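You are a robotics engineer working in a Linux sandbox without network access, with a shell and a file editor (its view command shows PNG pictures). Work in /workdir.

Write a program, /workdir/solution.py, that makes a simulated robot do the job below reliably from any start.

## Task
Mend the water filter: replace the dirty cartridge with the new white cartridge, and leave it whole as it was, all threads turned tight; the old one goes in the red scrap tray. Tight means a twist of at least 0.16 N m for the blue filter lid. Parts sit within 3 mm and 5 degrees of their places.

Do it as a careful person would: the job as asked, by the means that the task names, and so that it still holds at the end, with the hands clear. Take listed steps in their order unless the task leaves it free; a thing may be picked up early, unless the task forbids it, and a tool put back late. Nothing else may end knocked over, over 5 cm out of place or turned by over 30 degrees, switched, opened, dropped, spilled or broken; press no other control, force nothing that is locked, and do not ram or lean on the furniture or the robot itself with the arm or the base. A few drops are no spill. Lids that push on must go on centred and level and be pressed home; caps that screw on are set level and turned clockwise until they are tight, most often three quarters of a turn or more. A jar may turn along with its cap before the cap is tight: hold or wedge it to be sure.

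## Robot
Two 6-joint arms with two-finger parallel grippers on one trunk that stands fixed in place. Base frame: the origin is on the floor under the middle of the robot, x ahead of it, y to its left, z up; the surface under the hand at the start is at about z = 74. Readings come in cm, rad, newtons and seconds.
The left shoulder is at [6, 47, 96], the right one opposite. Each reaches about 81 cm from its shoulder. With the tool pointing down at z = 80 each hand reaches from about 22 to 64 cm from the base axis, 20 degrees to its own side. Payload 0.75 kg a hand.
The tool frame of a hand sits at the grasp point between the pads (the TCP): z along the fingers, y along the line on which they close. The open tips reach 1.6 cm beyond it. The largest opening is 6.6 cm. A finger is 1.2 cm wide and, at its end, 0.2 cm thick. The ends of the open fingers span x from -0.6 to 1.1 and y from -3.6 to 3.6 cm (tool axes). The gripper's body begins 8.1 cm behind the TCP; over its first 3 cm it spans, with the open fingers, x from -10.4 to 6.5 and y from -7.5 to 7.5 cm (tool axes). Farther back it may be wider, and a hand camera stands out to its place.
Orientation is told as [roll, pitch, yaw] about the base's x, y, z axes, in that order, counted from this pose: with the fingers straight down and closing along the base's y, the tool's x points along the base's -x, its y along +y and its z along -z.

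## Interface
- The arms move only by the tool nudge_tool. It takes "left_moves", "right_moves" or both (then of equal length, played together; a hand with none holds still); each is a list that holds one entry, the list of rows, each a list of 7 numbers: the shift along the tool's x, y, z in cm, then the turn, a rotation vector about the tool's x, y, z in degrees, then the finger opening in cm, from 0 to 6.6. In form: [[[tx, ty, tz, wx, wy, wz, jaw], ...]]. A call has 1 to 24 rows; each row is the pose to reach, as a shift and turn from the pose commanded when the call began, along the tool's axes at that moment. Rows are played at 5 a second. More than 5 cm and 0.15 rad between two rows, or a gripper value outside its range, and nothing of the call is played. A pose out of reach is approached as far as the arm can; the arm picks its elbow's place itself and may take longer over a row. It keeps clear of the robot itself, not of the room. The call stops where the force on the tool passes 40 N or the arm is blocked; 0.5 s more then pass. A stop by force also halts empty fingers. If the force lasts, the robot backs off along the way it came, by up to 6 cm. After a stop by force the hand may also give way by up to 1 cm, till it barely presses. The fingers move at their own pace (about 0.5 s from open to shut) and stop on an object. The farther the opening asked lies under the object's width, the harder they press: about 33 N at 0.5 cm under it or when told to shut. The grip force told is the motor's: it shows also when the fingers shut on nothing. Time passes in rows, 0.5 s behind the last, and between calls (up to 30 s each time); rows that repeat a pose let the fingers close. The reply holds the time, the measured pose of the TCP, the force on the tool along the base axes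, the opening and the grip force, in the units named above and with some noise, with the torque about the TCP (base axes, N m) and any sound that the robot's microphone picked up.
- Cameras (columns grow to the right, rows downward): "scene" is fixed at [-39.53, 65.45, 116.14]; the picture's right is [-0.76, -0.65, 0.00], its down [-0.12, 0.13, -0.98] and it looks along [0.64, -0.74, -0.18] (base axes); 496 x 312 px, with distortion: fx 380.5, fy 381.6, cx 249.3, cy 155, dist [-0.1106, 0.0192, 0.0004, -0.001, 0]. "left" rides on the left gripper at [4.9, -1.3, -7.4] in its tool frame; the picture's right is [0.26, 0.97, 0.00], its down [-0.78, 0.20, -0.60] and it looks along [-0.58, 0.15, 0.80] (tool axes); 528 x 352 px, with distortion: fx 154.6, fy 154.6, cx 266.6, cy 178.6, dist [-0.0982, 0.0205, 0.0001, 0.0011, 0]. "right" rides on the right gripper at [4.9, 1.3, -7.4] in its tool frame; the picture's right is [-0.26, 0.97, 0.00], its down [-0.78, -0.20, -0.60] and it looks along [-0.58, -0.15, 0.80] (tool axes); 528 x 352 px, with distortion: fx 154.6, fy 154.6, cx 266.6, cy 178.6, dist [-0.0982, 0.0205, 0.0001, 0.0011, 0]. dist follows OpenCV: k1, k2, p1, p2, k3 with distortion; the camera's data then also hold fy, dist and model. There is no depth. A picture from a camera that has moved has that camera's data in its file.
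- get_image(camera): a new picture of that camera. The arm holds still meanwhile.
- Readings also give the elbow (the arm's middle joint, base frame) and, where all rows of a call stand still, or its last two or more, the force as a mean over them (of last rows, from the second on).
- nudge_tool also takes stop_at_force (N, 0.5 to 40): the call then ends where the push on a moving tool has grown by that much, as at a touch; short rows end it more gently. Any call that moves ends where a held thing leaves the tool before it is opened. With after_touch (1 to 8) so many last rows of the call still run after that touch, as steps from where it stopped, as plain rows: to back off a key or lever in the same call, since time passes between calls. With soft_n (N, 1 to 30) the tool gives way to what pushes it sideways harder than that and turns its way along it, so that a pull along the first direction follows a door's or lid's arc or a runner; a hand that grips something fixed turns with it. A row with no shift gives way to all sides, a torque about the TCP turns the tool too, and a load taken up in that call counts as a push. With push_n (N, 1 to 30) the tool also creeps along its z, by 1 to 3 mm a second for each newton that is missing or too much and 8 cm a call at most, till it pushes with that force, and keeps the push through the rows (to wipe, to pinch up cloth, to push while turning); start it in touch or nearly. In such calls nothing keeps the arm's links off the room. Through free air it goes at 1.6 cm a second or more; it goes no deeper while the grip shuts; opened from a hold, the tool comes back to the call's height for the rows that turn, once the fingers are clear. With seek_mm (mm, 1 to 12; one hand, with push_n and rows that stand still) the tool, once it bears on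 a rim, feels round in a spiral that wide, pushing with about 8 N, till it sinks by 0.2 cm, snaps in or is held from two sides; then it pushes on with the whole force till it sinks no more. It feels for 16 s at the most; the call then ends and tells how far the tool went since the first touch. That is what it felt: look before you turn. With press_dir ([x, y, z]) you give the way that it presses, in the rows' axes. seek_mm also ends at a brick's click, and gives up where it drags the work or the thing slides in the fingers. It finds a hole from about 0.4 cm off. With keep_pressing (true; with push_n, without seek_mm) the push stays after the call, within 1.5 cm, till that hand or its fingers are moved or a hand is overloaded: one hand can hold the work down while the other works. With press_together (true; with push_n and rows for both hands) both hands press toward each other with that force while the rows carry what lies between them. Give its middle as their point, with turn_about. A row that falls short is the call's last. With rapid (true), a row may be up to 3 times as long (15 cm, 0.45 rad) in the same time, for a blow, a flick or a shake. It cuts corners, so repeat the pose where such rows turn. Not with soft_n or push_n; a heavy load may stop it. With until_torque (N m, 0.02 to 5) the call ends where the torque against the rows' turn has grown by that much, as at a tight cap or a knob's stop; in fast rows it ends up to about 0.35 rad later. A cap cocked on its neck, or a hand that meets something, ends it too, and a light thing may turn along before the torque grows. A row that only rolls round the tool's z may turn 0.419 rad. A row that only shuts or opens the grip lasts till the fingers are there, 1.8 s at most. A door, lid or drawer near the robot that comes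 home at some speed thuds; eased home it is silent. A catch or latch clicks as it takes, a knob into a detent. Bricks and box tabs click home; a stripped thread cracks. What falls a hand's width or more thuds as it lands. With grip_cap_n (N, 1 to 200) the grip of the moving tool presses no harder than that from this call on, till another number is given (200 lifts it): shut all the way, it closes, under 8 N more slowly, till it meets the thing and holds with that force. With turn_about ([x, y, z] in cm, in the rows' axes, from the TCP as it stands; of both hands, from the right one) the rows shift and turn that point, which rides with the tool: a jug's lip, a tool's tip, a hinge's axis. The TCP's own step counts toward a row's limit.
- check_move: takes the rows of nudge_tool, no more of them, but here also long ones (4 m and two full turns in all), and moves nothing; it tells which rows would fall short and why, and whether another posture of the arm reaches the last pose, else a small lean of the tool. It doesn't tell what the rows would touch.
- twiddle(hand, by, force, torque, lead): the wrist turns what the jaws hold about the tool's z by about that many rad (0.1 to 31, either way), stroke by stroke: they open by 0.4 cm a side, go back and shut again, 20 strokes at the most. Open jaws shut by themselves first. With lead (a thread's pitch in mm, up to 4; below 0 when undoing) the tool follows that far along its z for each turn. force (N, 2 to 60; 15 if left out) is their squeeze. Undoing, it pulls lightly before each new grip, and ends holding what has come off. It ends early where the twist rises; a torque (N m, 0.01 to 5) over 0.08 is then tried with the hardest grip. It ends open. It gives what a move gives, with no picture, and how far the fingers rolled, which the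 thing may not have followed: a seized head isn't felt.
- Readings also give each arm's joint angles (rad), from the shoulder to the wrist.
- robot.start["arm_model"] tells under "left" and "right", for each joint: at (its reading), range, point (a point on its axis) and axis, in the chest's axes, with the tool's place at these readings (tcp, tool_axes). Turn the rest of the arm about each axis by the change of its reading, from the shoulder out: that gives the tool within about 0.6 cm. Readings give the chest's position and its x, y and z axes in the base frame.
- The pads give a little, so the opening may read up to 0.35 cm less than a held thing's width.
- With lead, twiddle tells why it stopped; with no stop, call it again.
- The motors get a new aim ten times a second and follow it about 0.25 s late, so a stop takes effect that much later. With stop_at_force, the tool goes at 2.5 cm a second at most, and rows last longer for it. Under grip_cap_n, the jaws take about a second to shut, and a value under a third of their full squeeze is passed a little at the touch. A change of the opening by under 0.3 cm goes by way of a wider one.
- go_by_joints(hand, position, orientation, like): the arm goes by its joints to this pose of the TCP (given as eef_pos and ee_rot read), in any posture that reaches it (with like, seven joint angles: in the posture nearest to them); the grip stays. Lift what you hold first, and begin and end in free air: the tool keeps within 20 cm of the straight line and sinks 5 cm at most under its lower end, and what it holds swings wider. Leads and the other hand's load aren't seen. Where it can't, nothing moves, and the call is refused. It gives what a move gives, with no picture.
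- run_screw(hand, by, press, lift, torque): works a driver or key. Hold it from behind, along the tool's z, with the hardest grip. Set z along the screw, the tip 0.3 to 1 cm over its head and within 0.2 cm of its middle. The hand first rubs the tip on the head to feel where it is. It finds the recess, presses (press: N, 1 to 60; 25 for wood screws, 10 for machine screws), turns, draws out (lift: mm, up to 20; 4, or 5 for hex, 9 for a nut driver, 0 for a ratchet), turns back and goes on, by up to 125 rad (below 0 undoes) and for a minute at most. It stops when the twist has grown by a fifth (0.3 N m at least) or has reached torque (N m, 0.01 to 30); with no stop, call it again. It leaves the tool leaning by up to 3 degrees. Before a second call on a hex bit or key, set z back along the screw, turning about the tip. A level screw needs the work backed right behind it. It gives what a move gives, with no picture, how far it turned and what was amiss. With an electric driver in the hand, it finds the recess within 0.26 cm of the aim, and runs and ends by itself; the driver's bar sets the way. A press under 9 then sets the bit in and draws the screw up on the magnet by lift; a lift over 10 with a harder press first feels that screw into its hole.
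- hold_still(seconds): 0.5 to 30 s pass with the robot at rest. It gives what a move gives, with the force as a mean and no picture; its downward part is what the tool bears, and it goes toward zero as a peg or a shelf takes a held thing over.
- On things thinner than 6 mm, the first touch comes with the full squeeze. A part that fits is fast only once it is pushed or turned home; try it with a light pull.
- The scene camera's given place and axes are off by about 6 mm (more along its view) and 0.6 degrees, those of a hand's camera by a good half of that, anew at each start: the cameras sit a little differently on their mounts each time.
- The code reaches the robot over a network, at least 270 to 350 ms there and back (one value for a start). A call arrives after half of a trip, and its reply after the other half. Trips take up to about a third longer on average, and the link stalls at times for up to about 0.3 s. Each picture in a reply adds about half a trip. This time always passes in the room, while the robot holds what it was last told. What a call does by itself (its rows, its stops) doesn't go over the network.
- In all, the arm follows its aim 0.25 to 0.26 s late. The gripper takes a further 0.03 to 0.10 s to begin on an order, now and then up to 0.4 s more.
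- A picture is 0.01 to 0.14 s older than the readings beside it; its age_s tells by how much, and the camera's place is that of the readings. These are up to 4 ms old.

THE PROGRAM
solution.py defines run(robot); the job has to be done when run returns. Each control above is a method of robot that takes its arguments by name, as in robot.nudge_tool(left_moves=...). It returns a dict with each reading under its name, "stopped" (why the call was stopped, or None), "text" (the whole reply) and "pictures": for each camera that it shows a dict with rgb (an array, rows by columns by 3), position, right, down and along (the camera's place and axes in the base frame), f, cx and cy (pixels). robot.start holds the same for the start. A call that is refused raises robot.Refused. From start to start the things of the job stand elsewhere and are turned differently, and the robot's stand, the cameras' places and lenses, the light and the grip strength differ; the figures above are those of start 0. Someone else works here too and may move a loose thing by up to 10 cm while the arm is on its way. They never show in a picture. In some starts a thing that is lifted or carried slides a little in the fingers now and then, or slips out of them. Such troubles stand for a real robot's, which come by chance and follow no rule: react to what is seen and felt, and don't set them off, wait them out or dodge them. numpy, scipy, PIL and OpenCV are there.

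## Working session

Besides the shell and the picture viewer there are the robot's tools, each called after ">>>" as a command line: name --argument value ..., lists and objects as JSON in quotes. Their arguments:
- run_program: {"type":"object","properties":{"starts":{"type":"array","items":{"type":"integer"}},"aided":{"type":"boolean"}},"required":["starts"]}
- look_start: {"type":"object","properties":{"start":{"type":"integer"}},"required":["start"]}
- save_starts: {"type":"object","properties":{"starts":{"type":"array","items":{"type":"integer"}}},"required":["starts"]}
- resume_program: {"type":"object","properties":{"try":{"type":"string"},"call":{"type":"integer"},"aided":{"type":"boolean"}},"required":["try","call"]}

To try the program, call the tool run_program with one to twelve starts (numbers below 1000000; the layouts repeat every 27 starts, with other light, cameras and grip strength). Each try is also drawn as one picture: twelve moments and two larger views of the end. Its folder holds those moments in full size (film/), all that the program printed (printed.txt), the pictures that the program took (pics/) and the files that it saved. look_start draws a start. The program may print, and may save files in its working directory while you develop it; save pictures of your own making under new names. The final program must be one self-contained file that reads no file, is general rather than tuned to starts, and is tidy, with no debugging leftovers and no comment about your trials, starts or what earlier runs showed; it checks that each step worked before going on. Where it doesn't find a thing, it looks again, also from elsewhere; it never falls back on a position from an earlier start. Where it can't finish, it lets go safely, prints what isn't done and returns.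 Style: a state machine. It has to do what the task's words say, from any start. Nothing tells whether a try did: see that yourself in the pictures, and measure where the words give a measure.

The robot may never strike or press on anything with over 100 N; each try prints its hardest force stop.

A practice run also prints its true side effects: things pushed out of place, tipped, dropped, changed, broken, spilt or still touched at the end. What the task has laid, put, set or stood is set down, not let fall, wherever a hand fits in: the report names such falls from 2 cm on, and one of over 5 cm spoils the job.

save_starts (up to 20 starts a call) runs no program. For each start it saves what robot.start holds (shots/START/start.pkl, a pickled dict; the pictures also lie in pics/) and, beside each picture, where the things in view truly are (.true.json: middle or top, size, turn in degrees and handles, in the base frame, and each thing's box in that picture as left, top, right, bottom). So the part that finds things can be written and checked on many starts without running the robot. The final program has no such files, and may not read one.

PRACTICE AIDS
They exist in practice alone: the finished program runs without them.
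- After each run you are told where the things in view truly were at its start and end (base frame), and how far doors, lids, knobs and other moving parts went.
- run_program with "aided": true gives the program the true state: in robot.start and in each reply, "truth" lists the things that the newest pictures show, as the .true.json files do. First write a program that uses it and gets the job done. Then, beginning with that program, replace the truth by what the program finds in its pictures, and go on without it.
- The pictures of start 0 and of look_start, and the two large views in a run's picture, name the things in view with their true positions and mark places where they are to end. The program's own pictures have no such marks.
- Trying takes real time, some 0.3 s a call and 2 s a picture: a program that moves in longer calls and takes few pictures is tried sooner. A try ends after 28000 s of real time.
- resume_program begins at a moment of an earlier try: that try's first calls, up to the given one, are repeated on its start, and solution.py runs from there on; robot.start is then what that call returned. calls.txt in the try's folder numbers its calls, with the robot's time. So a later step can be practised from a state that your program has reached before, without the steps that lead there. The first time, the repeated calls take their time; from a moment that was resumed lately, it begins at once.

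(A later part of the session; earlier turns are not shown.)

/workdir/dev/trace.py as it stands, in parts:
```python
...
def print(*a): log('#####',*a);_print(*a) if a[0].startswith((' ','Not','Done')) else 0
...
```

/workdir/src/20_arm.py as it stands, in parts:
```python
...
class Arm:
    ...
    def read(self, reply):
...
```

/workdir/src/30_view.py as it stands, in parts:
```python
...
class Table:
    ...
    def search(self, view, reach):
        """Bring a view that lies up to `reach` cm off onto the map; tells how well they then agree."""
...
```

>>> run_program --starts '[75,76,77,78,79,80,81,82,83,84,85,95]'

```text
start 75: the program ran to its end; ended at 683 s after 406 calls; force stops 0; side effects: none; picture: runs/026_start75/film.png
truly, at the start (base frame, cm): water filter housing middle [52.2, -11.5, 80.5], turned -118.0 degrees; white cartridge middle [45.5, 3.5, 80.1], turned 14.0 degrees; blue filter lid middle [52.2, -11.5, 89.7], turned -118.0 degrees; dirty cartridge middle [52.2, -11.5, 83.7], turned -118.0 degrees; scrap tray top [44.0, -32.0, 74.4], turned -90.0 degrees; cap holder middle [35.0, 2.0, 75.1], turned -90.0 degrees; brown pizza box lid flap middle [45.5, 26.2, 74.1], turned to 0.0 degrees (shut 90.0, open 0.0); red scrap tray middle [44.0, -32.0, 75.5], turned -90.0 degrees; brown pizza box right lid wing middle [34.2, 37.7, 74.1], turned to 0.0 degrees (shut 90.0, open 0.0)
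truly, at the end (base frame, cm): water filter housing middle [52.5, -11.1, 80.5], turned -119.0 degrees; white cartridge middle [52.5, -11.1, 83.7], turned -5.0 degrees; blue filter lid middle [52.5, -11.1, 89.7], turned -52.0 degrees; dirty cartridge middle [44.2, -32.1, 80.5], turned -135.0 degrees; scrap tray top [44.0, -32.0, 74.4], turned -90.0 degrees; brown pizza box right lid wing middle [34.2, 37.7, 74.1], turned to 0.0 degrees (shut 90.0, open 0.0); red scrap tray middle [44.0, -32.0, 75.5], turned -90.0 degrees; brown pizza box lid middle [45.5, 38.0, 74.1], turned to 0.0 degrees (shut 90.0, open 0.0); brown pizza box right back ear middle [33.2, 50.4, 74.1], turned to 0.0 degrees (shut 90.0, open 0.0); brown pizza box back wall middle [45.5, 50.3, 74.1], turned to -0.0 degrees (shut 90.0, open 0.0); brown pizza box lid flap middle [45.5, 26.2, 74.1], turned to 0.0 degrees (shut 90.0, open 0.0); brown pizza box left lid wing middle [56.8, 37.7, 74.1], turned to 0.0 degrees (shut 90.0, open 0.0); brown pizza box middle [45.5, 63.2, 74.1], turned 180.0 degrees
truly, parts that move: brown pizza box lid flap turns from 90 (shut) to 0 (open) degrees: 0 at the start, 0 to 0 on the way, 0 at the end; brown pizza box right lid wing turns from 90 (shut) to 0 (open) degrees: 0 at the start, 0 to 0 on the way, 0 at the end; brown pizza box lid turns from 90 (shut) to 0 (open) degrees: 0 at the start, 0 to 0 on the way, 0 at the end; brown pizza box left lid wing turns from 90 (shut) to 0 (open) degrees: 0 at the start, 0 to 0 on the way, 0 at the end; brown pizza box back wall turns from 90 (shut) to 0 (open) degrees: -0 at the start, -0 to -0 on the way, -0 at the end; brown pizza box left back ear turns from 90 (shut) to 0 (open) degrees: 0 at the start, 0 to 0 on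 the way, 0 at the end; brown pizza box right back ear turns from 90 (shut) to 0 (open) degrees: 0 at the start, 0 to 0 on the way, 0 at the end; brown pizza box right side turns from 90 (shut) to 0 (open) degrees: 0 at the start, 0 to 0 on the way, 0 at the end
survey
unscrew
park_lid
park_cap
scrap_old
insert_new
refit_cap
set_lid
tighten
put_back
withdraw

start 76: the program ran to its end; ended at 615 s after 357 calls; force stops 0; side effects: none; picture: runs/026_start76/film.png
truly, at the start (base frame, cm): water filter housing middle [41.5, -12.1, 80.5], turned -72.0 degrees; white cartridge middle [50.9, 7.2, 80.1], turned -27.0 degrees; blue filter lid middle [41.5, -12.1, 89.7], turned -72.0 degrees; dirty cartridge middle [41.5, -12.1, 83.7], turned -72.0 degrees; scrap tray top [44.0, -32.0, 74.4], turned -90.0 degrees; cap holder middle [35.0, 2.0, 75.1], turned -90.0 degrees; brown pizza box lid flap middle [45.5, 26.2, 74.1], turned to 0.0 degrees (shut 90.0, open 0.0); red scrap tray middle [44.0, -32.0, 75.5], turned -90.0 degrees; brown pizza box right lid wing middle [34.2, 37.7, 74.1], turned to 0.0 degrees (shut 90.0, open 0.0)
truly, at the end (base frame, cm): water filter housing middle [41.6, -12.0, 80.5], turned -72.0 degrees; white cartridge middle [41.7, -11.9, 83.7], turned -31.0 degrees; blue filter lid middle [41.6, -12.0, 89.7], turned 171.0 degrees; dirty cartridge middle [44.2, -31.9, 80.5], turned -95.0 degrees; scrap tray top [44.0, -32.0, 74.4], turned -90.0 degrees; brown pizza box right lid wing middle [34.2, 37.7, 74.1], turned to 0.0 degrees (shut 90.0, open 0.0); red scrap tray middle [44.0, -32.0, 75.5], turned -90.0 degrees; brown pizza box lid middle [45.5, 38.1, 74.1], turned to 0.0 degrees (shut 90.0, open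 0.0); brown pizza box right back ear middle [33.2, 50.4, 74.1], turned to 0.0 degrees (shut 90.0, open 0.0); brown pizza box back wall middle [45.5, 50.4, 74.1], turned to -0.0 degrees (shut 90.0, open 0.0); brown pizza box lid flap middle [45.5, 26.2, 74.1], turned to 0.0 degrees (shut 90.0, open 0.0); brown pizza box left lid wing middle [56.8, 37.7, 74.1], turned to 0.0 degrees (shut 90.0, open 0.0); brown pizza box middle [45.5, 63.2, 74.1], turned -180.0 degrees
truly, parts that move: brown pizza box lid flap turns from 90 (shut) to 0 (open) degrees: 0 at the start, 0 to 0 on the way, 0 at the end; brown pizza box right lid wing turns from 90 (shut) to 0 (open) degrees: 0 at the start, 0 to 0 on the way, 0 at the end; brown pizza box lid turns from 90 (shut) to 0 (open) degrees: 0 at the start, 0 to 0 on the way, 0 at the end; brown pizza box left lid wing turns from 90 (shut) to 0 (open) degrees: 0 at the start, 0 to 0 on the way, 0 at the end; brown pizza box back wall turns from 90 (shut) to 0 (open) degrees: -0 at the start, -0 to -0 on the way, -0 at the end; brown pizza box right back ear turns from 90 (shut) to 0 (open) degrees: 0 at the start, 0 to 0 on the way, 0 at the end; brown pizza box left back ear turns from 90 (shut) to 0 (open) degrees: 0 at the start, 0 to 0 on the way, 0 at the end; brown pizza box right side turns from 90 (shut) to 0 (open) degrees: 0 at the start, 0 to 0 on the way, 0 at the end
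survey
unscrew
park_lid
park_cap
scrap_old
insert_new
refit_cap
set_lid
tighten
put_back
withdraw

start 77: the program ran to its end; ended at 706 s after 412 calls; force stops 0; side effects: none; picture: runs/026_start77/film.png
truly, at the start (base frame, cm): water filter housing middle [51.6, -13.3, 80.5], turned -104.0 degrees; white cartridge middle [53.6, 1.0, 80.1], turned 40.0 degrees; blue filter lid middle [51.6, -13.3, 89.7], turned -104.0 degrees; dirty cartridge middle [51.6, -13.3, 83.7], turned -104.0 degrees; scrap tray top [44.0, -32.0, 74.4], turned -90.0 degrees; cap holder middle [35.0, 2.0, 75.1], turned -90.0 degrees; red scrap tray middle [44.0, -32.0, 75.5], turned -90.0 degrees; brown pizza box lid flap middle [45.5, 26.2, 74.1], turned to 0.0 degrees (shut 90.0, open 0.0)
truly, at the end (base frame, cm): water filter housing middle [51.8, -13.7, 80.5], turned -105.0 degrees; white cartridge middle [51.8, -13.6, 83.7], turned 31.0 degrees; blue filter lid middle [51.8, -13.7, 89.7], turned -39.0 degrees; dirty cartridge middle [43.9, -32.0, 80.5], turned -118.0 degrees; scrap tray top [44.0, -32.0, 74.4], turned -90.0 degrees; brown pizza box right lid wing middle [34.2, 37.7, 74.1], turned to 0.0 degrees (shut 90.0, open 0.0); red scrap tray middle [44.0, -32.0, 75.5], turned -90.0 degrees; brown pizza box lid middle [45.5, 38.0, 74.1], turned to 0.0 degrees (shut 90.0, open 0.0); brown pizza box back wall middle [45.5, 50.3, 74.1], turned to -0.0 degrees (shut 90.0, open 0.0); brown pizza box lid flap middle [45.5, 26.2, 74.1], turned to 0.0 degrees (shut 90.0, open 0.0); brown pizza box left lid wing middle [56.8, 37.7, 74.1], turned to 0.0 degrees (shut 90.0, open 0.0)
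truly, parts that move: brown pizza box lid flap turns from 90 (shut) to 0 (open) degrees: 0 at the start, 0 to 0 on the way, 0 at the end; brown pizza box right lid wing turns from 90 (shut) to 0 (open) degrees: 0 at the start, 0 to 0 on the way, 0 at the end; brown pizza box lid turns from 90 (shut) to 0 (open) degrees: 0 at the start, 0 to 0 on the way, 0 at the end; brown pizza box left lid wing turns from 90 (shut) to 0 (open) degrees: 0 at the start, 0 to 0 on the way, 0 at the end; brown pizza box back wall turns from 90 (shut) to 0 (open) degrees: -0 at the start, -0 to -0 on the way, -0 at the end; brown pizza box left back ear turns from 90 (shut) to 0 (open) degrees: 0 at the start, 0 to 0 on the way, 0 at the end; brown pizza box right back ear turns from 90 (shut) to 0 (open) degrees: 0 at the start, 0 to 0 on the way, 0 at the end; brown pizza box right side turns from 90 (shut) to 0 (open) degrees: 0 at the start, 0 to 0 on the way, 0 at the end
survey
unscrew
park_lid
park_cap
scrap_old
insert_new
refit_cap
set_lid
tighten
put_back
withdraw

start 78: the program ran to its end; ended at 626 s after 368 calls; force stops 0; side effects: none; picture: runs/026_start78/film.png
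truly, at the start (base frame, cm): water filter housing middle [40.5, -12.8, 80.5], turned -74.0 degrees; white cartridge middle [40.2, 10.5, 80.1], turned -41.0 degrees; blue filter lid middle [40.5, -12.8, 89.7], turned -74.0 degrees; dirty cartridge middle [40.5, -12.8, 83.7], turned -74.0 degrees; scrap tray top [39.0, -32.0, 74.4], turned -90.0 degrees; red scrap tray middle [39.0, -32.0, 75.5], turned -90.0 degrees; cap holder middle [30.0, 2.0, 75.1], turned -90.0 degrees; leaflet middle [62.2, -40.2, 87.3], turned -86.0 degrees; brown pizza box lid flap middle [40.5, 26.2, 74.1], turned to 0.0 degrees (shut 90.0, open 0.0); brown pizza box right lid wing middle [29.2, 37.7, 74.1], turned to 0.0 degrees (shut 90.0, open 0.0)
truly, at the end (base frame, cm): water filter housing middle [40.6, -12.7, 80.5], turned -73.0 degrees; white cartridge middle [40.7, -12.7, 83.7], turned -57.0 degrees; blue filter lid middle [40.6, -12.7, 89.7], turned 11.0 degrees; dirty cartridge middle [39.3, -32.0, 80.5], turned -74.0 degrees; scrap tray top [39.0, -32.0, 74.4], turned -90.0 degrees; red scrap tray middle [39.0, -32.0, 75.5], turned -90.0 degrees; brown pizza box right lid wing middle [29.2, 37.7, 74.1], turned to 0.0 degrees (shut 90.0, open 0.0); brown pizza box lid middle [40.5, 38.0, 74.1], turned to 0.0 degrees (shut 90.0, open 0.0); brown pizza box lid flap middle [40.5, 26.2, 74.1], turned to 0.0 degrees (shut 90.0, open 0.0); leaflet middle [62.2, -40.2, 87.3], turned -86.0 degrees; brown pizza box left lid wing middle [51.8, 37.7, 74.1], turned to 0.0 degrees (shut 90.0, open 0.0)
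truly, parts that move: brown pizza box lid flap turns from 90 (shut) to 0 (open) degrees: 0 at the start, 0 to 0 on the way, 0 at the end; brown pizza box right lid wing turns from 90 (shut) to 0 (open) degrees: 0 at the start, 0 to 0 on the way, 0 at the end; brown pizza box lid turns from 90 (shut) to 0 (open) degrees: 0 at the start, 0 to 0 on the way, 0 at the end; brown pizza box left lid wing turns from 90 (shut) to 0 (open) degrees: 0 at the start, 0 to 0 on the way, 0 at the end; brown pizza box back wall turns from 90 (shut) to 0 (open) degrees: -0 at the start, -0 to -0 on the way, -0 at the end; brown pizza box right back ear turns from 90 (shut) to 0 (open) degrees: 0 at the start, 0 to 0 on the way, 0 at the end; brown pizza box right side turns from 90 (shut) to 0 (open) degrees: 0 at the start, 0 to 0 on the way, 0 at the end; brown pizza box left back ear turns from 90 (shut) to 0 (open) degrees: 0 at the start, 0 to 0 on the way, 0 at the end
survey
unscrew
park_lid
park_cap
scrap_old
insert_new
refit_cap
set_lid
tighten
put_back
withdraw

start 79: the program ran to its end; ended at 661 s after 399 calls; force stops 0; side effects: none; picture: runs/026_start79/film.png
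truly, at the start (base frame, cm): water filter housing middle [49.1, -13.1, 80.5], turned -121.0 degrees; white cartridge middle [55.9, 2.7, 80.1], turned 80.0 degrees; blue filter lid middle [49.1, -13.1, 89.7], turned -121.0 degrees; dirty cartridge middle [49.1, -13.1, 83.7], turned -121.0 degrees; scrap tray top [44.0, -32.0, 74.4], turned -90.0 degrees; cap holder middle [35.0, 2.0, 75.1], turned -90.0 degrees; red scrap tray middle [44.0, -32.0, 75.5], turned -90.0 degrees; brown pizza box lid flap middle [45.5, 26.2, 74.1], turned to 0.0 degrees (shut 90.0, open 0.0)
truly, at the end (base frame, cm): water filter housing middle [49.2, -13.3, 80.5], turned -122.0 degrees; white cartridge middle [49.2, -13.3, 83.7], turned 80.0 degrees; blue filter lid middle [49.2, -13.3, 89.7], turned -55.0 degrees; dirty cartridge middle [43.9, -31.9, 80.5], turned -141.0 degrees; scrap tray top [44.0, -32.0, 74.4], turned -90.0 degrees; brown pizza box right lid wing middle [34.2, 37.7, 74.1], turned to 0.0 degrees (shut 90.0, open 0.0); red scrap tray middle [44.0, -32.0, 75.5], turned -90.0 degrees; brown pizza box lid middle [45.5, 38.0, 74.1], turned to 0.0 degrees (shut 90.0, open 0.0); brown pizza box back wall middle [45.5, 50.3, 74.1], turned to -0.0 degrees (shut 90.0, open 0.0); brown pizza box lid flap middle [45.5, 26.2, 74.1], turned to 0.0 degrees (shut 90.0, open 0.0); brown pizza box left lid wing middle [56.8, 37.7, 74.1], turned to 0.0 degrees (shut 90.0, open 0.0); brown pizza box left back ear middle [57.8, 50.4, 74.1], turned to 0.0 degrees (shut 90.0, open 0.0); brown pizza box middle [45.5, 63.2, 74.1], turned 180.0 degrees
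truly, parts that move: brown pizza box lid flap turns from 90 (shut) to 0 (open) degrees: 0 at the start, 0 to 0 on the way, 0 at the end; brown pizza box right lid wing turns from 90 (shut) to 0 (open) degrees: 0 at the start, 0 to 0 on the way, 0 at the end; brown pizza box lid turns from 90 (shut) to 0 (open) degrees: 0 at the start, 0 to 0 on the way, 0 at the end; brown pizza box left lid wing turns from 90 (shut) to 0 (open) degrees: 0 at the start, 0 to 0 on the way, 0 at the end; brown pizza box back wall turns from 90 (shut) to 0 (open) degrees: -0 at the start, -0 to -0 on the way, -0 at the end; brown pizza box left back ear turns from 90 (shut) to 0 (open) degrees: 0 at the start, 0 to 0 on the way, 0 at the end; brown pizza box right back ear turns from 90 (shut) to 0 (open) degrees: 0 at the start, 0 to 0 on the way, 0 at the end; brown pizza box right side turns from 90 (shut) to 0 (open) degrees: 0 at the start, 0 to 0 on the way, 0 at the end
survey
unscrew
park_lid
park_cap
scrap_old
insert_new
refit_cap
set_lid
tighten
put_back
withdraw

start 80: the program ran to its end; ended at 621 s after 364 calls; force stops 0; side effects: none; picture: runs/026_start80/film.png
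truly, at the start (base frame, cm): water filter housing middle [45.3, -16.9, 80.5], turned -91.0 degrees; white cartridge middle [43.2, 9.2, 80.1], turned 96.0 degrees; blue filter lid middle [45.3, -16.9, 89.7], turned -91.0 degrees; dirty cartridge middle [45.3, -16.9, 83.7], turned -91.0 degrees; scrap tray top [39.0, -37.0, 74.4], turned -90.0 degrees; cap holder middle [30.0, -3.0, 75.1], turned -90.0 degrees; brown pizza box lid flap middle [40.5, 21.2, 74.1], turned to 0.0 degrees (shut 90.0, open 0.0); red scrap tray middle [39.0, -37.0, 75.5], turned -90.0 degrees; brown pizza box right lid wing middle [29.2, 32.7, 74.1], turned to 0.0 degrees (shut 90.0, open 0.0)
truly, at the end (base frame, cm): water filter housing middle [45.5, -16.8, 80.5], turned -91.0 degrees; white cartridge middle [45.4, -16.8, 83.7], turned 76.0 degrees; blue filter lid middle [45.5, -16.8, 89.7], turned -27.0 degrees; dirty cartridge middle [39.0, -37.0, 80.5], turned -96.0 degrees; scrap tray top [39.0, -37.0, 74.4], turned -90.0 degrees; red scrap tray middle [39.0, -37.0, 75.5], turned -90.0 degrees; brown pizza box right lid wing middle [29.2, 32.7, 74.1], turned to 0.0 degrees (shut 90.0, open 0.0); brown pizza box lid middle [40.5, 33.0, 74.1], turned to 0.0 degrees (shut 90.0, open 0.0); brown pizza box back wall middle [40.5, 45.3, 74.1], turned to -0.0 degrees (shut 90.0, open 0.0); brown pizza box lid flap middle [40.5, 21.2, 74.1], turned to 0.0 degrees (shut 90.0, open 0.0); brown pizza box left lid wing middle [51.8, 32.7, 74.1], turned to 0.0 degrees (shut 90.0, open 0.0); brown pizza box middle [40.5, 58.2, 74.1], turned 180.0 degrees; leaflet middle [67.0, -43.9, 87.3], turned -92.0 degrees
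truly, parts that move: brown pizza box lid flap turns from 90 (shut) to 0 (open) degrees: 0 at the start, 0 to 0 on the way, 0 at the end; brown pizza box right lid wing turns from 90 (shut) to 0 (open) degrees: 0 at the start, 0 to 0 on the way, 0 at the end; brown pizza box lid turns from 90 (shut) to 0 (open) degrees: 0 at the start, 0 to 0 on the way, 0 at the end; brown pizza box left lid wing turns from 90 (shut) to 0 (open) degrees: 0 at the start, 0 to 0 on the way, 0 at the end; brown pizza box back wall turns from 90 (shut) to 0 (open) degrees: -0 at the start, -0 to -0 on the way, -0 at the end; brown pizza box right back ear turns from 90 (shut) to 0 (open) degrees: 0 at the start, 0 to 0 on the way, 0 at the end; brown pizza box left back ear turns from 90 (shut) to 0 (open) degrees: 0 at the start, 0 to 0 on the way, 0 at the end; brown pizza box left side turns from 90 (shut) to 0 (open) degrees: 0 at the start, 0 to 0 on the way, 0 at the end
survey
unscrew
park_lid
park_cap
scrap_old
insert_new
refit_cap
set_lid
tighten
put_back
withdraw

start 81: the program ran to its end; ended at 606 s after 359 calls; force stops 0; side effects: none; picture: runs/026_start81/film.png
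truly, at the start (base frame, cm): water filter housing middle [47.5, -15.0, 80.5], turned -78.0 degrees; white cartridge middle [50.7, 1.0, 80.1], turned -59.0 degrees; blue filter lid middle [47.5, -15.0, 89.7], turned -78.0 degrees; dirty cartridge middle [47.5, -15.0, 83.7], turned -78.0 degrees; scrap tray top [39.0, -37.0, 74.4], turned -90.0 degrees; cap holder middle [30.0, -3.0, 75.1], turned -90.0 degrees; brown pizza box lid flap middle [40.5, 21.2, 74.1], turned to 0.0 degrees (shut 90.0, open 0.0); red scrap tray middle [39.0, -37.0, 75.5], turned -90.0 degrees; brown pizza box right lid wing middle [29.2, 32.7, 74.1], turned to 0.0 degrees (shut 90.0, open 0.0)
truly, at the end (base frame, cm): water filter housing middle [47.5, -14.9, 80.5], turned -78.0 degrees; white cartridge middle [47.5, -14.9, 83.7], turned -66.0 degrees; blue filter lid middle [47.5, -14.9, 89.7], turned -19.0 degrees; dirty cartridge middle [38.9, -37.0, 80.5], turned -78.0 degrees; scrap tray top [39.0, -37.0, 74.4], turned -90.0 degrees; red scrap tray middle [39.0, -37.0, 75.5], turned -90.0 degrees; brown pizza box right lid wing middle [29.2, 32.7, 74.1], turned to 0.0 degrees (shut 90.0, open 0.0); brown pizza box lid middle [40.5, 33.0, 74.1], turned to 0.0 degrees (shut 90.0, open 0.0); brown pizza box back wall middle [40.5, 45.3, 74.1], turned to -0.0 degrees (shut 90.0, open 0.0); brown pizza box lid flap middle [40.5, 21.2, 74.1], turned to 0.0 degrees (shut 90.0, open 0.0); brown pizza box left lid wing middle [51.8, 32.7, 74.1], turned to 0.0 degrees (shut 90.0, open 0.0); brown pizza box left back ear middle [52.8, 45.4, 74.1], turned to 0.0 degrees (shut 90.0, open 0.0); brown pizza box middle [40.5, 58.2, 74.1], turned 180.0 degrees; brown pizza box left side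 middle [52.8, 58.2, 74.1], turned to 0.0 degrees (shut 90.0, open 0.0); leaflet middle [73.2, -44.0, 87.3], turned -86.0 degrees
truly, parts that move: brown pizza box lid flap turns from 90 (shut) to 0 (open) degrees: 0 at the start, 0 to 0 on the way, 0 at the end; brown pizza box right lid wing turns from 90 (shut) to 0 (open) degrees: 0 at the start, 0 to 0 on the way, 0 at the end; brown pizza box lid turns from 90 (shut) to 0 (open) degrees: 0 at the start, 0 to 0 on the way, 0 at the end; brown pizza box left lid wing turns from 90 (shut) to 0 (open) degrees: 0 at the start, 0 to 0 on the way, 0 at the end; brown pizza box back wall turns from 90 (shut) to 0 (open) degrees: -0 at the start, -0 to -0 on the way, -0 at the end; brown pizza box right back ear turns from 90 (shut) to 0 (open) degrees: 0 at the start, 0 to 0 on the way, 0 at the end; brown pizza box left back ear turns from 90 (shut) to 0 (open) degrees: 0 at the start, 0 to 0 on the way, 0 at the end; brown pizza box left side turns from 90 (shut) to 0 (open) degrees: 0 at the start, 0 to 0 on the way, 0 at the end
survey
unscrew
park_lid
park_cap
scrap_old
insert_new
refit_cap
set_lid
tighten
put_back
withdraw

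start 82: the program ran to its end; ended at 611 s after 351 calls; force stops 0; side effects: none; picture: runs/026_start82/film.png
truly, at the start (base frame, cm): water filter housing middle [46.2, -13.2, 80.5], turned -119.0 degrees; white cartridge middle [49.3, 3.9, 80.1], turned -66.0 degrees; blue filter lid middle [46.2, -13.2, 89.7], turned -119.0 degrees; dirty cartridge middle [46.2, -13.2, 83.7], turned -119.0 degrees; scrap tray top [39.0, -32.0, 74.4], turned -90.0 degrees; cap holder middle [30.0, 2.0, 75.1], turned -90.0 degrees; red scrap tray middle [39.0, -32.0, 75.5], turned -90.0 degrees; brown pizza box lid flap middle [40.5, 26.2, 74.1], turned to 0.0 degrees (shut 90.0, open 0.0); brown pizza box right lid wing middle [29.2, 37.7, 74.1], turned to 0.0 degrees (shut 90.0, open 0.0); brown pizza box lid middle [40.5, 38.0, 74.1], turned to 0.0 degrees (shut 90.0, open 0.0)
truly, at the end (base frame, cm): water filter housing middle [46.3, -13.3, 80.5], turned -119.0 degrees; white cartridge middle [46.3, -13.3, 83.7], turned -77.0 degrees; blue filter lid middle [46.3, -13.3, 89.7], turned -52.0 degrees; dirty cartridge middle [38.8, -32.1, 80.5], turned -134.0 degrees; scrap tray top [39.0, -32.0, 74.4], turned -90.0 degrees; red scrap tray middle [39.0, -32.0, 75.5], turned -90.0 degrees; brown pizza box right lid wing middle [29.2, 37.7, 74.1], turned to 0.0 degrees (shut 90.0, open 0.0); brown pizza box lid middle [40.5, 38.0, 74.1], turned to 0.0 degrees (shut 90.0, open 0.0); brown pizza box lid flap middle [40.5, 26.2, 74.1], turned to 0.0 degrees (shut 90.0, open 0.0); brown pizza box back wall middle [40.5, 50.3, 74.1], turned to -0.0 degrees (shut 90.0, open 0.0); brown pizza box left lid wing middle [51.8, 37.7, 74.1], turned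 to 0.0 degrees (shut 90.0, open 0.0); brown pizza box left back ear middle [52.8, 50.4, 74.1], turned to 0.0 degrees (shut 90.0, open 0.0); brown pizza box right side middle [28.2, 63.2, 74.1], turned to 0.0 degrees (shut 90.0, open 0.0); brown pizza box middle [40.5, 63.2, 74.1], turned 180.0 degrees; leaflet middle [70.2, -39.0, 87.3], turned -88.0 degrees; brown pizza box left side middle [52.8, 63.2, 74.1], turned to 0.0 degrees (shut 90.0, open 0.0)
truly, parts that move: brown pizza box lid flap turns from 90 (shut) to 0 (open) degrees: 0 at the start, 0 to 0 on the way, 0 at the end; brown pizza box right lid wing turns from 90 (shut) to 0 (open) degrees: 0 at the start, 0 to 0 on the way, 0 at the end; brown pizza box lid turns from 90 (shut) to 0 (open) degrees: 0 at the start, 0 to 0 on the way, 0 at the end; brown pizza box left lid wing turns from 90 (shut) to 0 (open) degrees: 0 at the start, 0 to 0 on the way, 0 at the end; brown pizza box back wall turns from 90 (shut) to 0 (open) degrees: -0 at the start, -0 to -0 on the way, -0 at the end; brown pizza box left back ear turns from 90 (shut) to 0 (open) degrees: 0 at the start, 0 to 0 on the way, 0 at the end; brown pizza box right side turns from 90 (shut) to 0 (open) degrees: 0 at the start, 0 to 0 on the way, 0 at the end; brown pizza box left side turns from 90 (shut) to 0 (open) degrees: 0 at the start, 0 to 0 on the way, 0 at the end
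survey
unscrew
park_lid
park_cap
scrap_old
insert_new
refit_cap
set_lid
tighten
put_back
withdraw

start 83: the program ran to its end; ended at 671 s after 391 calls; force stops 0; side effects: none; picture: runs/026_start83/film.png
truly, at the start (base frame, cm): water filter housing middle [47.2, -14.0, 80.5], turned -118.0 degrees; white cartridge middle [57.6, 5.9, 80.1], turned 77.0 degrees; blue filter lid middle [47.2, -14.0, 89.7], turned -118.0 degrees; dirty cartridge middle [47.2, -14.0, 83.7], turned -118.0 degrees; scrap tray top [39.0, -32.0, 74.4], turned -90.0 degrees; cap holder middle [30.0, 2.0, 75.1], turned -90.0 degrees; red scrap tray middle [39.0, -32.0, 75.5], turned -90.0 degrees; brown pizza box lid flap middle [40.5, 26.2, 74.1], turned to 0.0 degrees (shut 90.0, open 0.0); leaflet middle [67.9, -39.0, 87.3], turned -90.0 degrees; brown pizza box right lid wing middle [29.2, 37.7, 74.1], turned to 0.0 degrees (shut 90.0, open 0.0)
truly, at the end (base frame, cm): water filter housing middle [47.0, -14.0, 80.5], turned -118.0 degrees; white cartridge middle [47.1, -14.0, 83.7], turned 104.0 degrees; blue filter lid middle [47.0, -14.0, 89.7], turned -49.0 degrees; dirty cartridge middle [39.0, -32.0, 80.5], turned -112.0 degrees; scrap tray top [39.0, -32.0, 74.4], turned -90.0 degrees; red scrap tray middle [39.0, -32.0, 75.5], turned -90.0 degrees; brown pizza box right lid wing middle [29.2, 37.7, 74.1], turned to 0.0 degrees (shut 90.0, open 0.0); brown pizza box lid middle [40.5, 38.0, 74.1], turned to 0.0 degrees (shut 90.0, open 0.0); brown pizza box right back ear middle [28.2, 50.4, 74.1], turned to 0.0 degrees (shut 90.0, open 0.0); brown pizza box back wall middle [40.5, 50.3, 74.1], turned to -0.0 degrees (shut 90.0,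 open 0.0); brown pizza box lid flap middle [40.5, 26.2, 74.1], turned to 0.0 degrees (shut 90.0, open 0.0); brown pizza box left lid wing middle [51.8, 37.7, 74.1], turned to 0.0 degrees (shut 90.0, open 0.0); brown pizza box left back ear middle [52.8, 50.4, 74.1], turned to 0.0 degrees (shut 90.0, open 0.0); leaflet middle [67.9, -39.0, 87.3], turned -90.0 degrees; brown pizza box middle [40.5, 63.2, 74.1], turned 180.0 degrees; brown pizza box left side middle [52.8, 63.2, 74.1], turned to 0.0 degrees (shut 90.0, open 0.0)
truly, parts that move: brown pizza box lid flap turns from 90 (shut) to 0 (open) degrees: 0 at the start, 0 to 0 on the way, 0 at the end; brown pizza box right lid wing turns from 90 (shut) to 0 (open) degrees: 0 at the start, 0 to 0 on the way, 0 at the end; brown pizza box lid turns from 90 (shut) to 0 (open) degrees: 0 at the start, 0 to 0 on the way, 0 at the end; brown pizza box left lid wing turns from 90 (shut) to 0 (open) degrees: 0 at the start, 0 to 0 on the way, 0 at the end; brown pizza box back wall turns from 90 (shut) to 0 (open) degrees: -0 at the start, -0 to -0 on the way, -0 at the end; brown pizza box left back ear turns from 90 (shut) to 0 (open) degrees: 0 at the start, 0 to 0 on the way, 0 at the end; brown pizza box left side turns from 90 (shut) to 0 (open) degrees: 0 at the start, 0 to 0 on the way, 0 at the end; brown pizza box right back ear turns from 90 (shut) to 0 (open) degrees: 0 at the start, 0 to 0 on the way, 0 at the end
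survey
unscrew
park_lid
park_cap
scrap_old
insert_new
refit_cap
set_lid
tighten
put_back
withdraw

start 84: the program ran to its end; ended at 605 s after 354 calls; force stops 0; side effects: none; picture: runs/026_start84/film.png
truly, at the start (base frame, cm): water filter housing middle [31.3, -19.4, 80.5], turned -99.0 degrees; white cartridge middle [37.4, 3.0, 80.1], turned 154.0 degrees; blue filter lid middle [31.3, -19.4, 89.7], turned -99.0 degrees; dirty cartridge middle [31.3, -19.4, 83.7], turned -99.0 degrees; scrap tray top [39.0, -37.0, 74.4], turned -90.0 degrees; brown pizza box back wall middle [40.5, 45.4, 74.1], turned to -0.0 degrees (shut 90.0, open 0.0); brown pizza box middle [40.5, 58.2, 74.1], turned -180.0 degrees; brown pizza box right back ear middle [28.2, 45.4, 74.1], turned to 0.0 degrees (shut 90.0, open 0.0); brown pizza box left back ear middle [52.8, 45.4, 74.1], turned to 0.0 degrees (shut 90.0, open 0.0); brown pizza box lid middle [40.5, 33.1, 74.1], turned to 0.0 degrees (shut 90.0, open 0.0); brown pizza box right side middle [28.2, 58.2, 74.1], turned to 0.0 degrees (shut 90.0, open 0.0); brown pizza box left side middle [52.8, 58.2, 74.1], turned to 0.0 degrees (shut 90.0, open 0.0); brown pizza box right lid wing middle [29.2, 32.7, 74.1], turned to 0.0 degrees (shut 90.0, open 0.0); brown pizza box left lid wing middle [51.8, 32.7, 74.1], turned to 0.0 degrees (shut 90.0, open 0.0); brown pizza box front wall middle [40.5, 71.0, 74.1], turned to -0.0 degrees (shut 90.0, open 0.0); leaflet middle [70.8, 58.0, 87.3], turned -90.0 degrees
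truly, at the end (base frame, cm): water filter housing middle [31.3, -19.3, 80.5], turned -99.0 degrees; white cartridge middle [31.2, -19.2, 83.7], turned 145.0 degrees; blue filter lid middle [31.3, -19.3, 89.7], turned -36.0 degrees; dirty cartridge middle [39.2, -36.8, 80.5], turned -129.0 degrees; scrap tray top [39.0, -37.0, 74.4], turned -90.0 degrees; red scrap tray middle [39.0, -37.0, 75.5], turned -90.0 degrees; brown pizza box right lid wing middle [29.2, 32.7, 74.1], turned to 0.0 degrees (shut 90.0, open 0.0); brown pizza box lid middle [40.5, 33.1, 74.1], turned to 0.0 degrees (shut 90.0, open 0.0); brown pizza box right back ear middle [28.2, 45.4, 74.1], turned to 0.0 degrees (shut 90.0, open 0.0); brown pizza box back wall middle [40.5, 45.4, 74.1], turned to -0.0 degrees (shut 90.0, open 0.0); brown pizza box lid flap middle [40.5, 21.2, 74.1], turned to 0.0 degrees (shut 90.0, open 0.0); brown pizza box left lid wing middle [51.8, 32.7, 74.1], turned to 0.0 degrees (shut 90.0, open 0.0); brown pizza box left back ear middle [52.8, 45.4, 74.1], turned to 0.0 degrees (shut 90.0, open 0.0); brown pizza box middle [40.5, 58.2, 74.1], turned -180.0 degrees; leaflet middle [66.4, -44.8, 87.3], turned -93.0 degrees; brown pizza box left side middle [52.8, 58.2, 74.1], turned to 0.0 degrees (shut 90.0, open 0.0)
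truly, parts that move: brown pizza box back wall turns from 90 (shut) to 0 (open) degrees: -0 at the start, -0 to -0 on the way, -0 at the end; brown pizza box right back ear turns from 90 (shut) to 0 (open) degrees: 0 at the start, 0 to 0 on the way, 0 at the end; brown pizza box left back ear turns from 90 (shut) to 0 (open) degrees: 0 at the start, 0 to 0 on the way, 0 at the end; brown pizza box lid turns from 90 (shut) to 0 (open) degrees: 0 at the start, 0 to 0 on the way, 0 at the end; brown pizza box right side turns from 90 (shut) to 0 (open) degrees: 0 at the start, 0 to 0 on the way, 0 at the end; brown pizza box left side turns from 90 (shut) to 0 (open) degrees: 0 at the start, 0 to 0 on the way, 0 at the end; brown pizza box right lid wing turns from 90 (shut) to 0 (open) degrees: 0 at the start, 0 to 0 on the way, 0 at the end; brown pizza box left lid wing turns from 90 (shut) to 0 (open) degrees: 0 at the start, 0 to 0 on the way, 0 at the end
survey
unscrew
park_lid
park_cap
scrap_old
insert_new
refit_cap
set_lid
tighten
put_back
withdraw

start 85: the program ran to its end; ended at 624 s after 368 calls; force stops 0; side effects: none; picture: runs/026_start85/film.png
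truly, at the start (base frame, cm): water filter housing middle [50.2, -18.8, 80.5], turned -111.0 degrees; white cartridge middle [55.7, 5.5, 80.1], turned -85.0 degrees; blue filter lid middle [50.2, -18.8, 89.7], turned -111.0 degrees; dirty cartridge middle [50.2, -18.8, 83.7], turned -111.0 degrees; scrap tray top [44.0, -37.0, 74.4], turned -90.0 degrees; cap holder middle [35.0, -3.0, 75.1], turned -90.0 degrees; red scrap tray middle [44.0, -37.0, 75.5], turned -90.0 degrees; brown pizza box lid flap middle [45.5, 21.2, 74.1], turned to 0.0 degrees (shut 90.0, open 0.0); brown pizza box right lid wing middle [34.2, 32.7, 74.1], turned to 0.0 degrees (shut 90.0, open 0.0)
truly, at the end (base frame, cm): water filter housing middle [50.3, -18.7, 80.5], turned -111.0 degrees; white cartridge middle [50.3, -18.6, 83.7], turned -102.0 degrees; blue filter lid middle [50.3, -18.7, 89.7], turned -46.0 degrees; dirty cartridge middle [44.0, -36.9, 80.5], turned -128.0 degrees; scrap tray top [44.0, -37.0, 74.4], turned -90.0 degrees; red scrap tray middle [44.0, -37.0, 75.5], turned -90.0 degrees; brown pizza box right lid wing middle [34.2, 32.7, 74.1], turned to 0.0 degrees (shut 90.0, open 0.0); brown pizza box right back ear middle [33.2, 45.4, 74.1], turned to 0.0 degrees (shut 90.0, open 0.0); brown pizza box lid middle [45.5, 33.0, 74.1], turned to 0.0 degrees (shut 90.0, open 0.0); brown pizza box back wall middle [45.5, 45.3, 74.1], turned to -0.0 degrees (shut 90.0, open 0.0); brown pizza box lid flap middle [45.5, 21.2, 74.1], turned to 0.0 degrees (shut 90.0, open 0.0); brown pizza box middle [45.5, 58.2, 74.1], turned 180.0 degrees; brown pizza box left lid wing middle [56.8, 32.7, 74.1], turned to 0.0 degrees (shut 90.0, open 0.0); brown pizza box left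 back ear middle [57.8, 45.4, 74.1], turned to 0.0 degrees (shut 90.0, open 0.0); brown pizza box left side middle [57.8, 58.2, 74.1], turned to 0.0 degrees (shut 90.0, open 0.0)
truly, parts that move: brown pizza box lid flap turns from 90 (shut) to 0 (open) degrees: 0 at the start, 0 to 0 on the way, 0 at the end; brown pizza box right lid wing turns from 90 (shut) to 0 (open) degrees: 0 at the start, 0 to 0 on the way, 0 at the end; brown pizza box lid turns from 90 (shut) to 0 (open) degrees: 0 at the start, 0 to 0 on the way, 0 at the end; brown pizza box left lid wing turns from 90 (shut) to 0 (open) degrees: 0 at the start, 0 to 0 on the way, 0 at the end; brown pizza box back wall turns from 90 (shut) to 0 (open) degrees: -0 at the start, -0 to -0 on the way, -0 at the end; brown pizza box right back ear turns from 90 (shut) to 0 (open) degrees: 0 at the start, 0 to 0 on the way, 0 at the end; brown pizza box left back ear turns from 90 (shut) to 0 (open) degrees: 0 at the start, 0 to 0 on the way, 0 at the end; brown pizza box right side turns from 90 (shut) to 0 (open) degrees: 0 at the start, 0 to 0 on the way, 0 at the end
survey
unscrew
park_lid
park_cap
scrap_old
insert_new
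refit_cap
set_lid
tighten
put_back
withdraw

start 95: the program ran to its end; ended at 803 s after 497 calls; force stops 0; side effects: none; picture: runs/026_start95/film.png
truly, at the start (base frame, cm): water filter housing middle [52.6, -13.4, 80.5], turned -121.0 degrees; white cartridge middle [57.2, 8.4, 80.1], turned -115.0 degrees; blue filter lid middle [52.6, -13.4, 89.7], turned -121.0 degrees; dirty cartridge middle [52.6, -13.4, 83.7], turned -121.0 degrees; scrap tray top [49.0, -32.0, 74.4], turned -90.0 degrees; cap holder middle [40.0, 2.0, 75.1], turned -90.0 degrees; brown pizza box lid flap middle [50.5, 26.2, 74.1], turned to 0.0 degrees (shut 90.0, open 0.0); red scrap tray middle [49.0, -32.0, 75.5], turned -90.0 degrees
truly, at the end (base frame, cm): water filter housing middle [52.6, -13.2, 80.5], turned -122.0 degrees; white cartridge middle [52.7, -13.3, 83.7], turned -151.0 degrees; blue filter lid middle [52.6, -13.2, 89.7], turned -55.0 degrees; dirty cartridge middle [49.0, -31.9, 80.5], turned -143.0 degrees; scrap tray top [49.0, -32.0, 74.4], turned -90.0 degrees; brown pizza box right lid wing middle [39.2, 37.7, 74.1], turned to 0.0 degrees (shut 90.0, open 0.0); red scrap tray middle [49.0, -32.0, 75.5], turned -90.0 degrees; brown pizza box lid middle [50.5, 38.1, 74.1], turned to 0.0 degrees (shut 90.0, open 0.0); brown pizza box lid flap middle [50.5, 26.2, 74.1], turned to 0.0 degrees (shut 90.0, open 0.0); brown pizza box left lid wing middle [61.8, 37.7, 74.1], turned to 0.0 degrees (shut 90.0, open 0.0)
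truly, parts that move: brown pizza box lid flap turns from 90 (shut) to 0 (open) degrees: 0 at the start, 0 to 0 on the way, 0 at the end; brown pizza box right lid wing turns from 90 (shut) to 0 (open) degrees: 0 at the start, 0 to 0 on the way, 0 at the end; brown pizza box lid turns from 90 (shut) to 0 (open) degrees: 0 at the start, 0 to 0 on the way, 0 at the end; brown pizza box left lid wing turns from 90 (shut) to 0 (open) degrees: 0 at the start, 0 to 0 on the way, 0 at the end; brown pizza box back wall turns from 90 (shut) to 0 (open) degrees: -0 at the start, -0 to -0 on the way, -0 at the end; brown pizza box right back ear turns from 90 (shut) to 0 (open) degrees: 0 at the start, 0 to 0 on the way, 0 at the end; brown pizza box left back ear turns from 90 (shut) to 0 (open) degrees: 0 at the start, 0 to 0 on the way, 0 at the end; brown pizza box right side turns from 90 (shut) to 0 (open) degrees: 0 at the start, 0 to 0 on the way, 0 at the end
survey
unscrew
park_lid
park_cap
scrap_old
insert_new
refit_cap
set_lid
tighten
put_back
withdraw
```

```bash
cd /workdir; ls runs/026_start78 runs/026_start78/film; ls runs/026_start78/pics | wc -l; tail -28 runs/026_start78/calls.txt | cut -c1-220
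```

```text
runs/026_start78:
calls.txt
film
film.png
pics
printed.txt
solution.py

runs/026_start78/film:
00_0s.png
01_26s.png
02_64s.png
03_97s.png
04_125s.png
05_162s.png
06_205s.png
07_255s.png
08_319s.png
09_415s.png
10_512s.png
11_626s.png
140
341 571.4 s nudge_tool
342 576.9 s nudge_tool
343 577.2 s get_image
344 579.0 s nudge_tool
345 580.0 s nudge_tool
346 581.7 s nudge_tool
347 587.4 s nudge_tool
348 589.0 s nudge_tool
349 590.5 s nudge_tool
350 591.6 s nudge_tool
351 593.4 s nudge_tool
352 598.9 s nudge_tool
353 599.3 s get_image
354 601.3 s nudge_tool
355 602.3 s nudge_tool
356 604.0 s nudge_tool
357 609.1 s nudge_tool
358 610.8 s nudge_tool
359 612.3 s nudge_tool
360 613.8 s nudge_tool
361 615.0 s nudge_tool
362 616.7 s nudge_tool
363 618.3 s nudge_tool
364 619.4 s nudge_tool
365 621.3 s nudge_tool
366 621.6 s get_image
367 623.3 s nudge_tool
368 626.0 s nudge_tool
```

View /workdir/runs/026_start78/film.png

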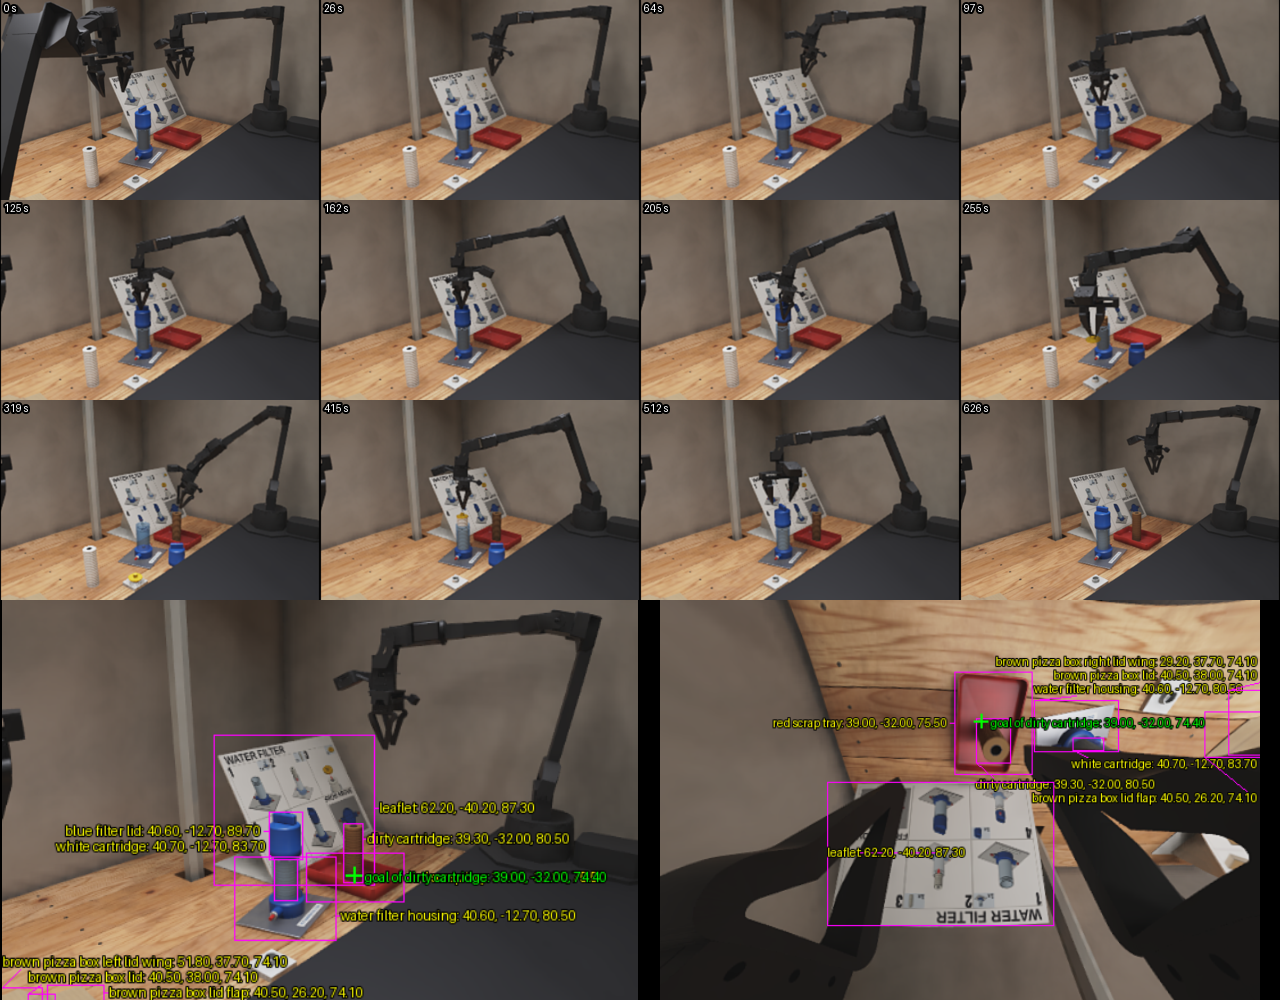

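```bash
cd /workdir && cat > dev/tw.py <<'E'
import re,sys
for d in sys.argv[1:]:
    L=open(d+'/dev.txt').read().split('##### tighten')[-1].split('\n')
    out=[]
    for l in L:
        m=re.search(r'roll (-?\d+) .*Tz(\S+) j\S+ lid\[.*?\] y(\S+) t\S+ hou\[.*?\] y(\S+)',l)
        if m: out.append('%s:%.0f/%s'%(m[1],(float(m[3])-float(m[4]))%360,m[2]))
    e=re.search(r'END hou\[.*?\] y(\S+) t\S+ lid\[.*?\] y(\S+)',L[-2])
    print(d[-7:],' '.join(out[-8:]),'END',e and (float(e[2])-float(e[1]))%360)
E
python3 dev/tw.py runs/025* runs/022*
```

```text
start67 180:236/0.08 180:59/0.05 180:243/0.05 180:93/-0.32 5:91/0.36 3:89/0.34 3:87/0.53 -2:87/0.02 END 87.0
start68 180:46/0.05 180:226/0.05 180:79/-0.26 5:78/0.31 3:75/0.31 3:72/0.35 3:71/0.56 -2:71/0.22 END 71.0
start69 180:204/0.08 180:23/0.06 180:203/0.08 180:66/-0.32 5:66/0.34 3:63/0.36 3:61/0.39 -2:61/0.08 END 61.0
start70 180:28/0.04 180:206/0.06 180:26/0.05 180:205/0.09 180:64/-0.36 5:63/0.34 3:63/0.54 -2:63/0.18 END 63.0
start71 180:35/0.05 180:215/0.06 180:76/-0.34 5:75/0.27 3:72/0.33 3:69/0.34 3:68/0.46 -2:68/0.13 END 68.0
start72 180:26/0.03 180:204/0.02 180:22/0.06 180:200/0.00 180:66/-0.36 5:65/0.30 3:65/0.48 -2:65/0.09 END 65.0
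start73 180:35/0.04 180:215/0.03 180:35/0.03 180:215/0.03 180:72/-0.33 5:70/0.31 3:69/0.47 -2:69/-0.02 END 69.0
start74 180:25/0.07 180:205/0.02 180:26/0.05 180:204/0.02 180:66/-0.37 5:65/0.33 3:62/0.38 -2:62/-0.12 END 62.0
start55 180:45/0.06 180:226/0.03 180:59/-0.33 5:58/0.33 3:55/0.30 3:52/0.34 3:51/0.61 -2:52/0.17 END 52.0
start56 180:16/0.06 180:190/0.08 180:65/-0.34 5:64/0.33 3:61/0.35 3:58/0.34 3:58/0.60 -2:58/0.19 END 58.0
start57 180:211/0.04 180:31/0.06 180:208/0.08 180:38/-0.32 5:36/0.31 3:33/0.31 3:33/0.58 -2:33/0.17 END 33.0
start58 180:120/0.04 180:298/0.07 180:116/0.04 180:295/0.07 180:113/0.03 180:307/-0.06 5:307/0.70 -2:307/0.29 END 307.0
start59 180:330/0.02 180:150/0.03 180:333/0.05 180:154/0.06 180:343/-0.28 5:342/0.35 3:339/0.37 -2:339/-0.12 END 339.0
start60 180:204/0.04 180:25/0.03 180:207/0.05 180:28/0.05 180:210/0.05 180:49/-0.29 5:48/0.38 -2:48/-0.11 END 48.0
start61 180:63/0.08 180:242/0.03 180:63/0.06 180:247/0.06 180:66/0.06 180:338/-0.33 5:338/0.49 -2:338/0.08 END 338.0
start62 180:201/0.13 180:22/-0.03 180:201/0.09 180:57/-0.27 5:55/0.34 3:53/0.34 3:51/0.53 -2:51/0.13 END 51.0
start63 180:202/0.07 180:21/0.04 180:198/0.04 180:33/-0.25 5:31/0.32 3:28/0.35 3:26/0.37 -2:26/-0.05 END 26.0
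start64 180:213/0.05 180:32/0.05 180:211/0.12 180:63/-0.35 5:62/0.33 3:59/0.34 3:58/0.53 -2:58/0.19 END 58.0
start65 180:210/0.02 180:30/0.04 180:208/0.05 180:50/-0.35 5:49/0.35 3:46/0.34 3:45/0.54 -2:45/0.11 END 45.0
start66 180:29/0.09 180:207/0.02 180:25/0.07 180:205/0.06 180:64/-0.33 5:62/0.35 3:62/0.57 -2:62/0.15 END 62.0
```

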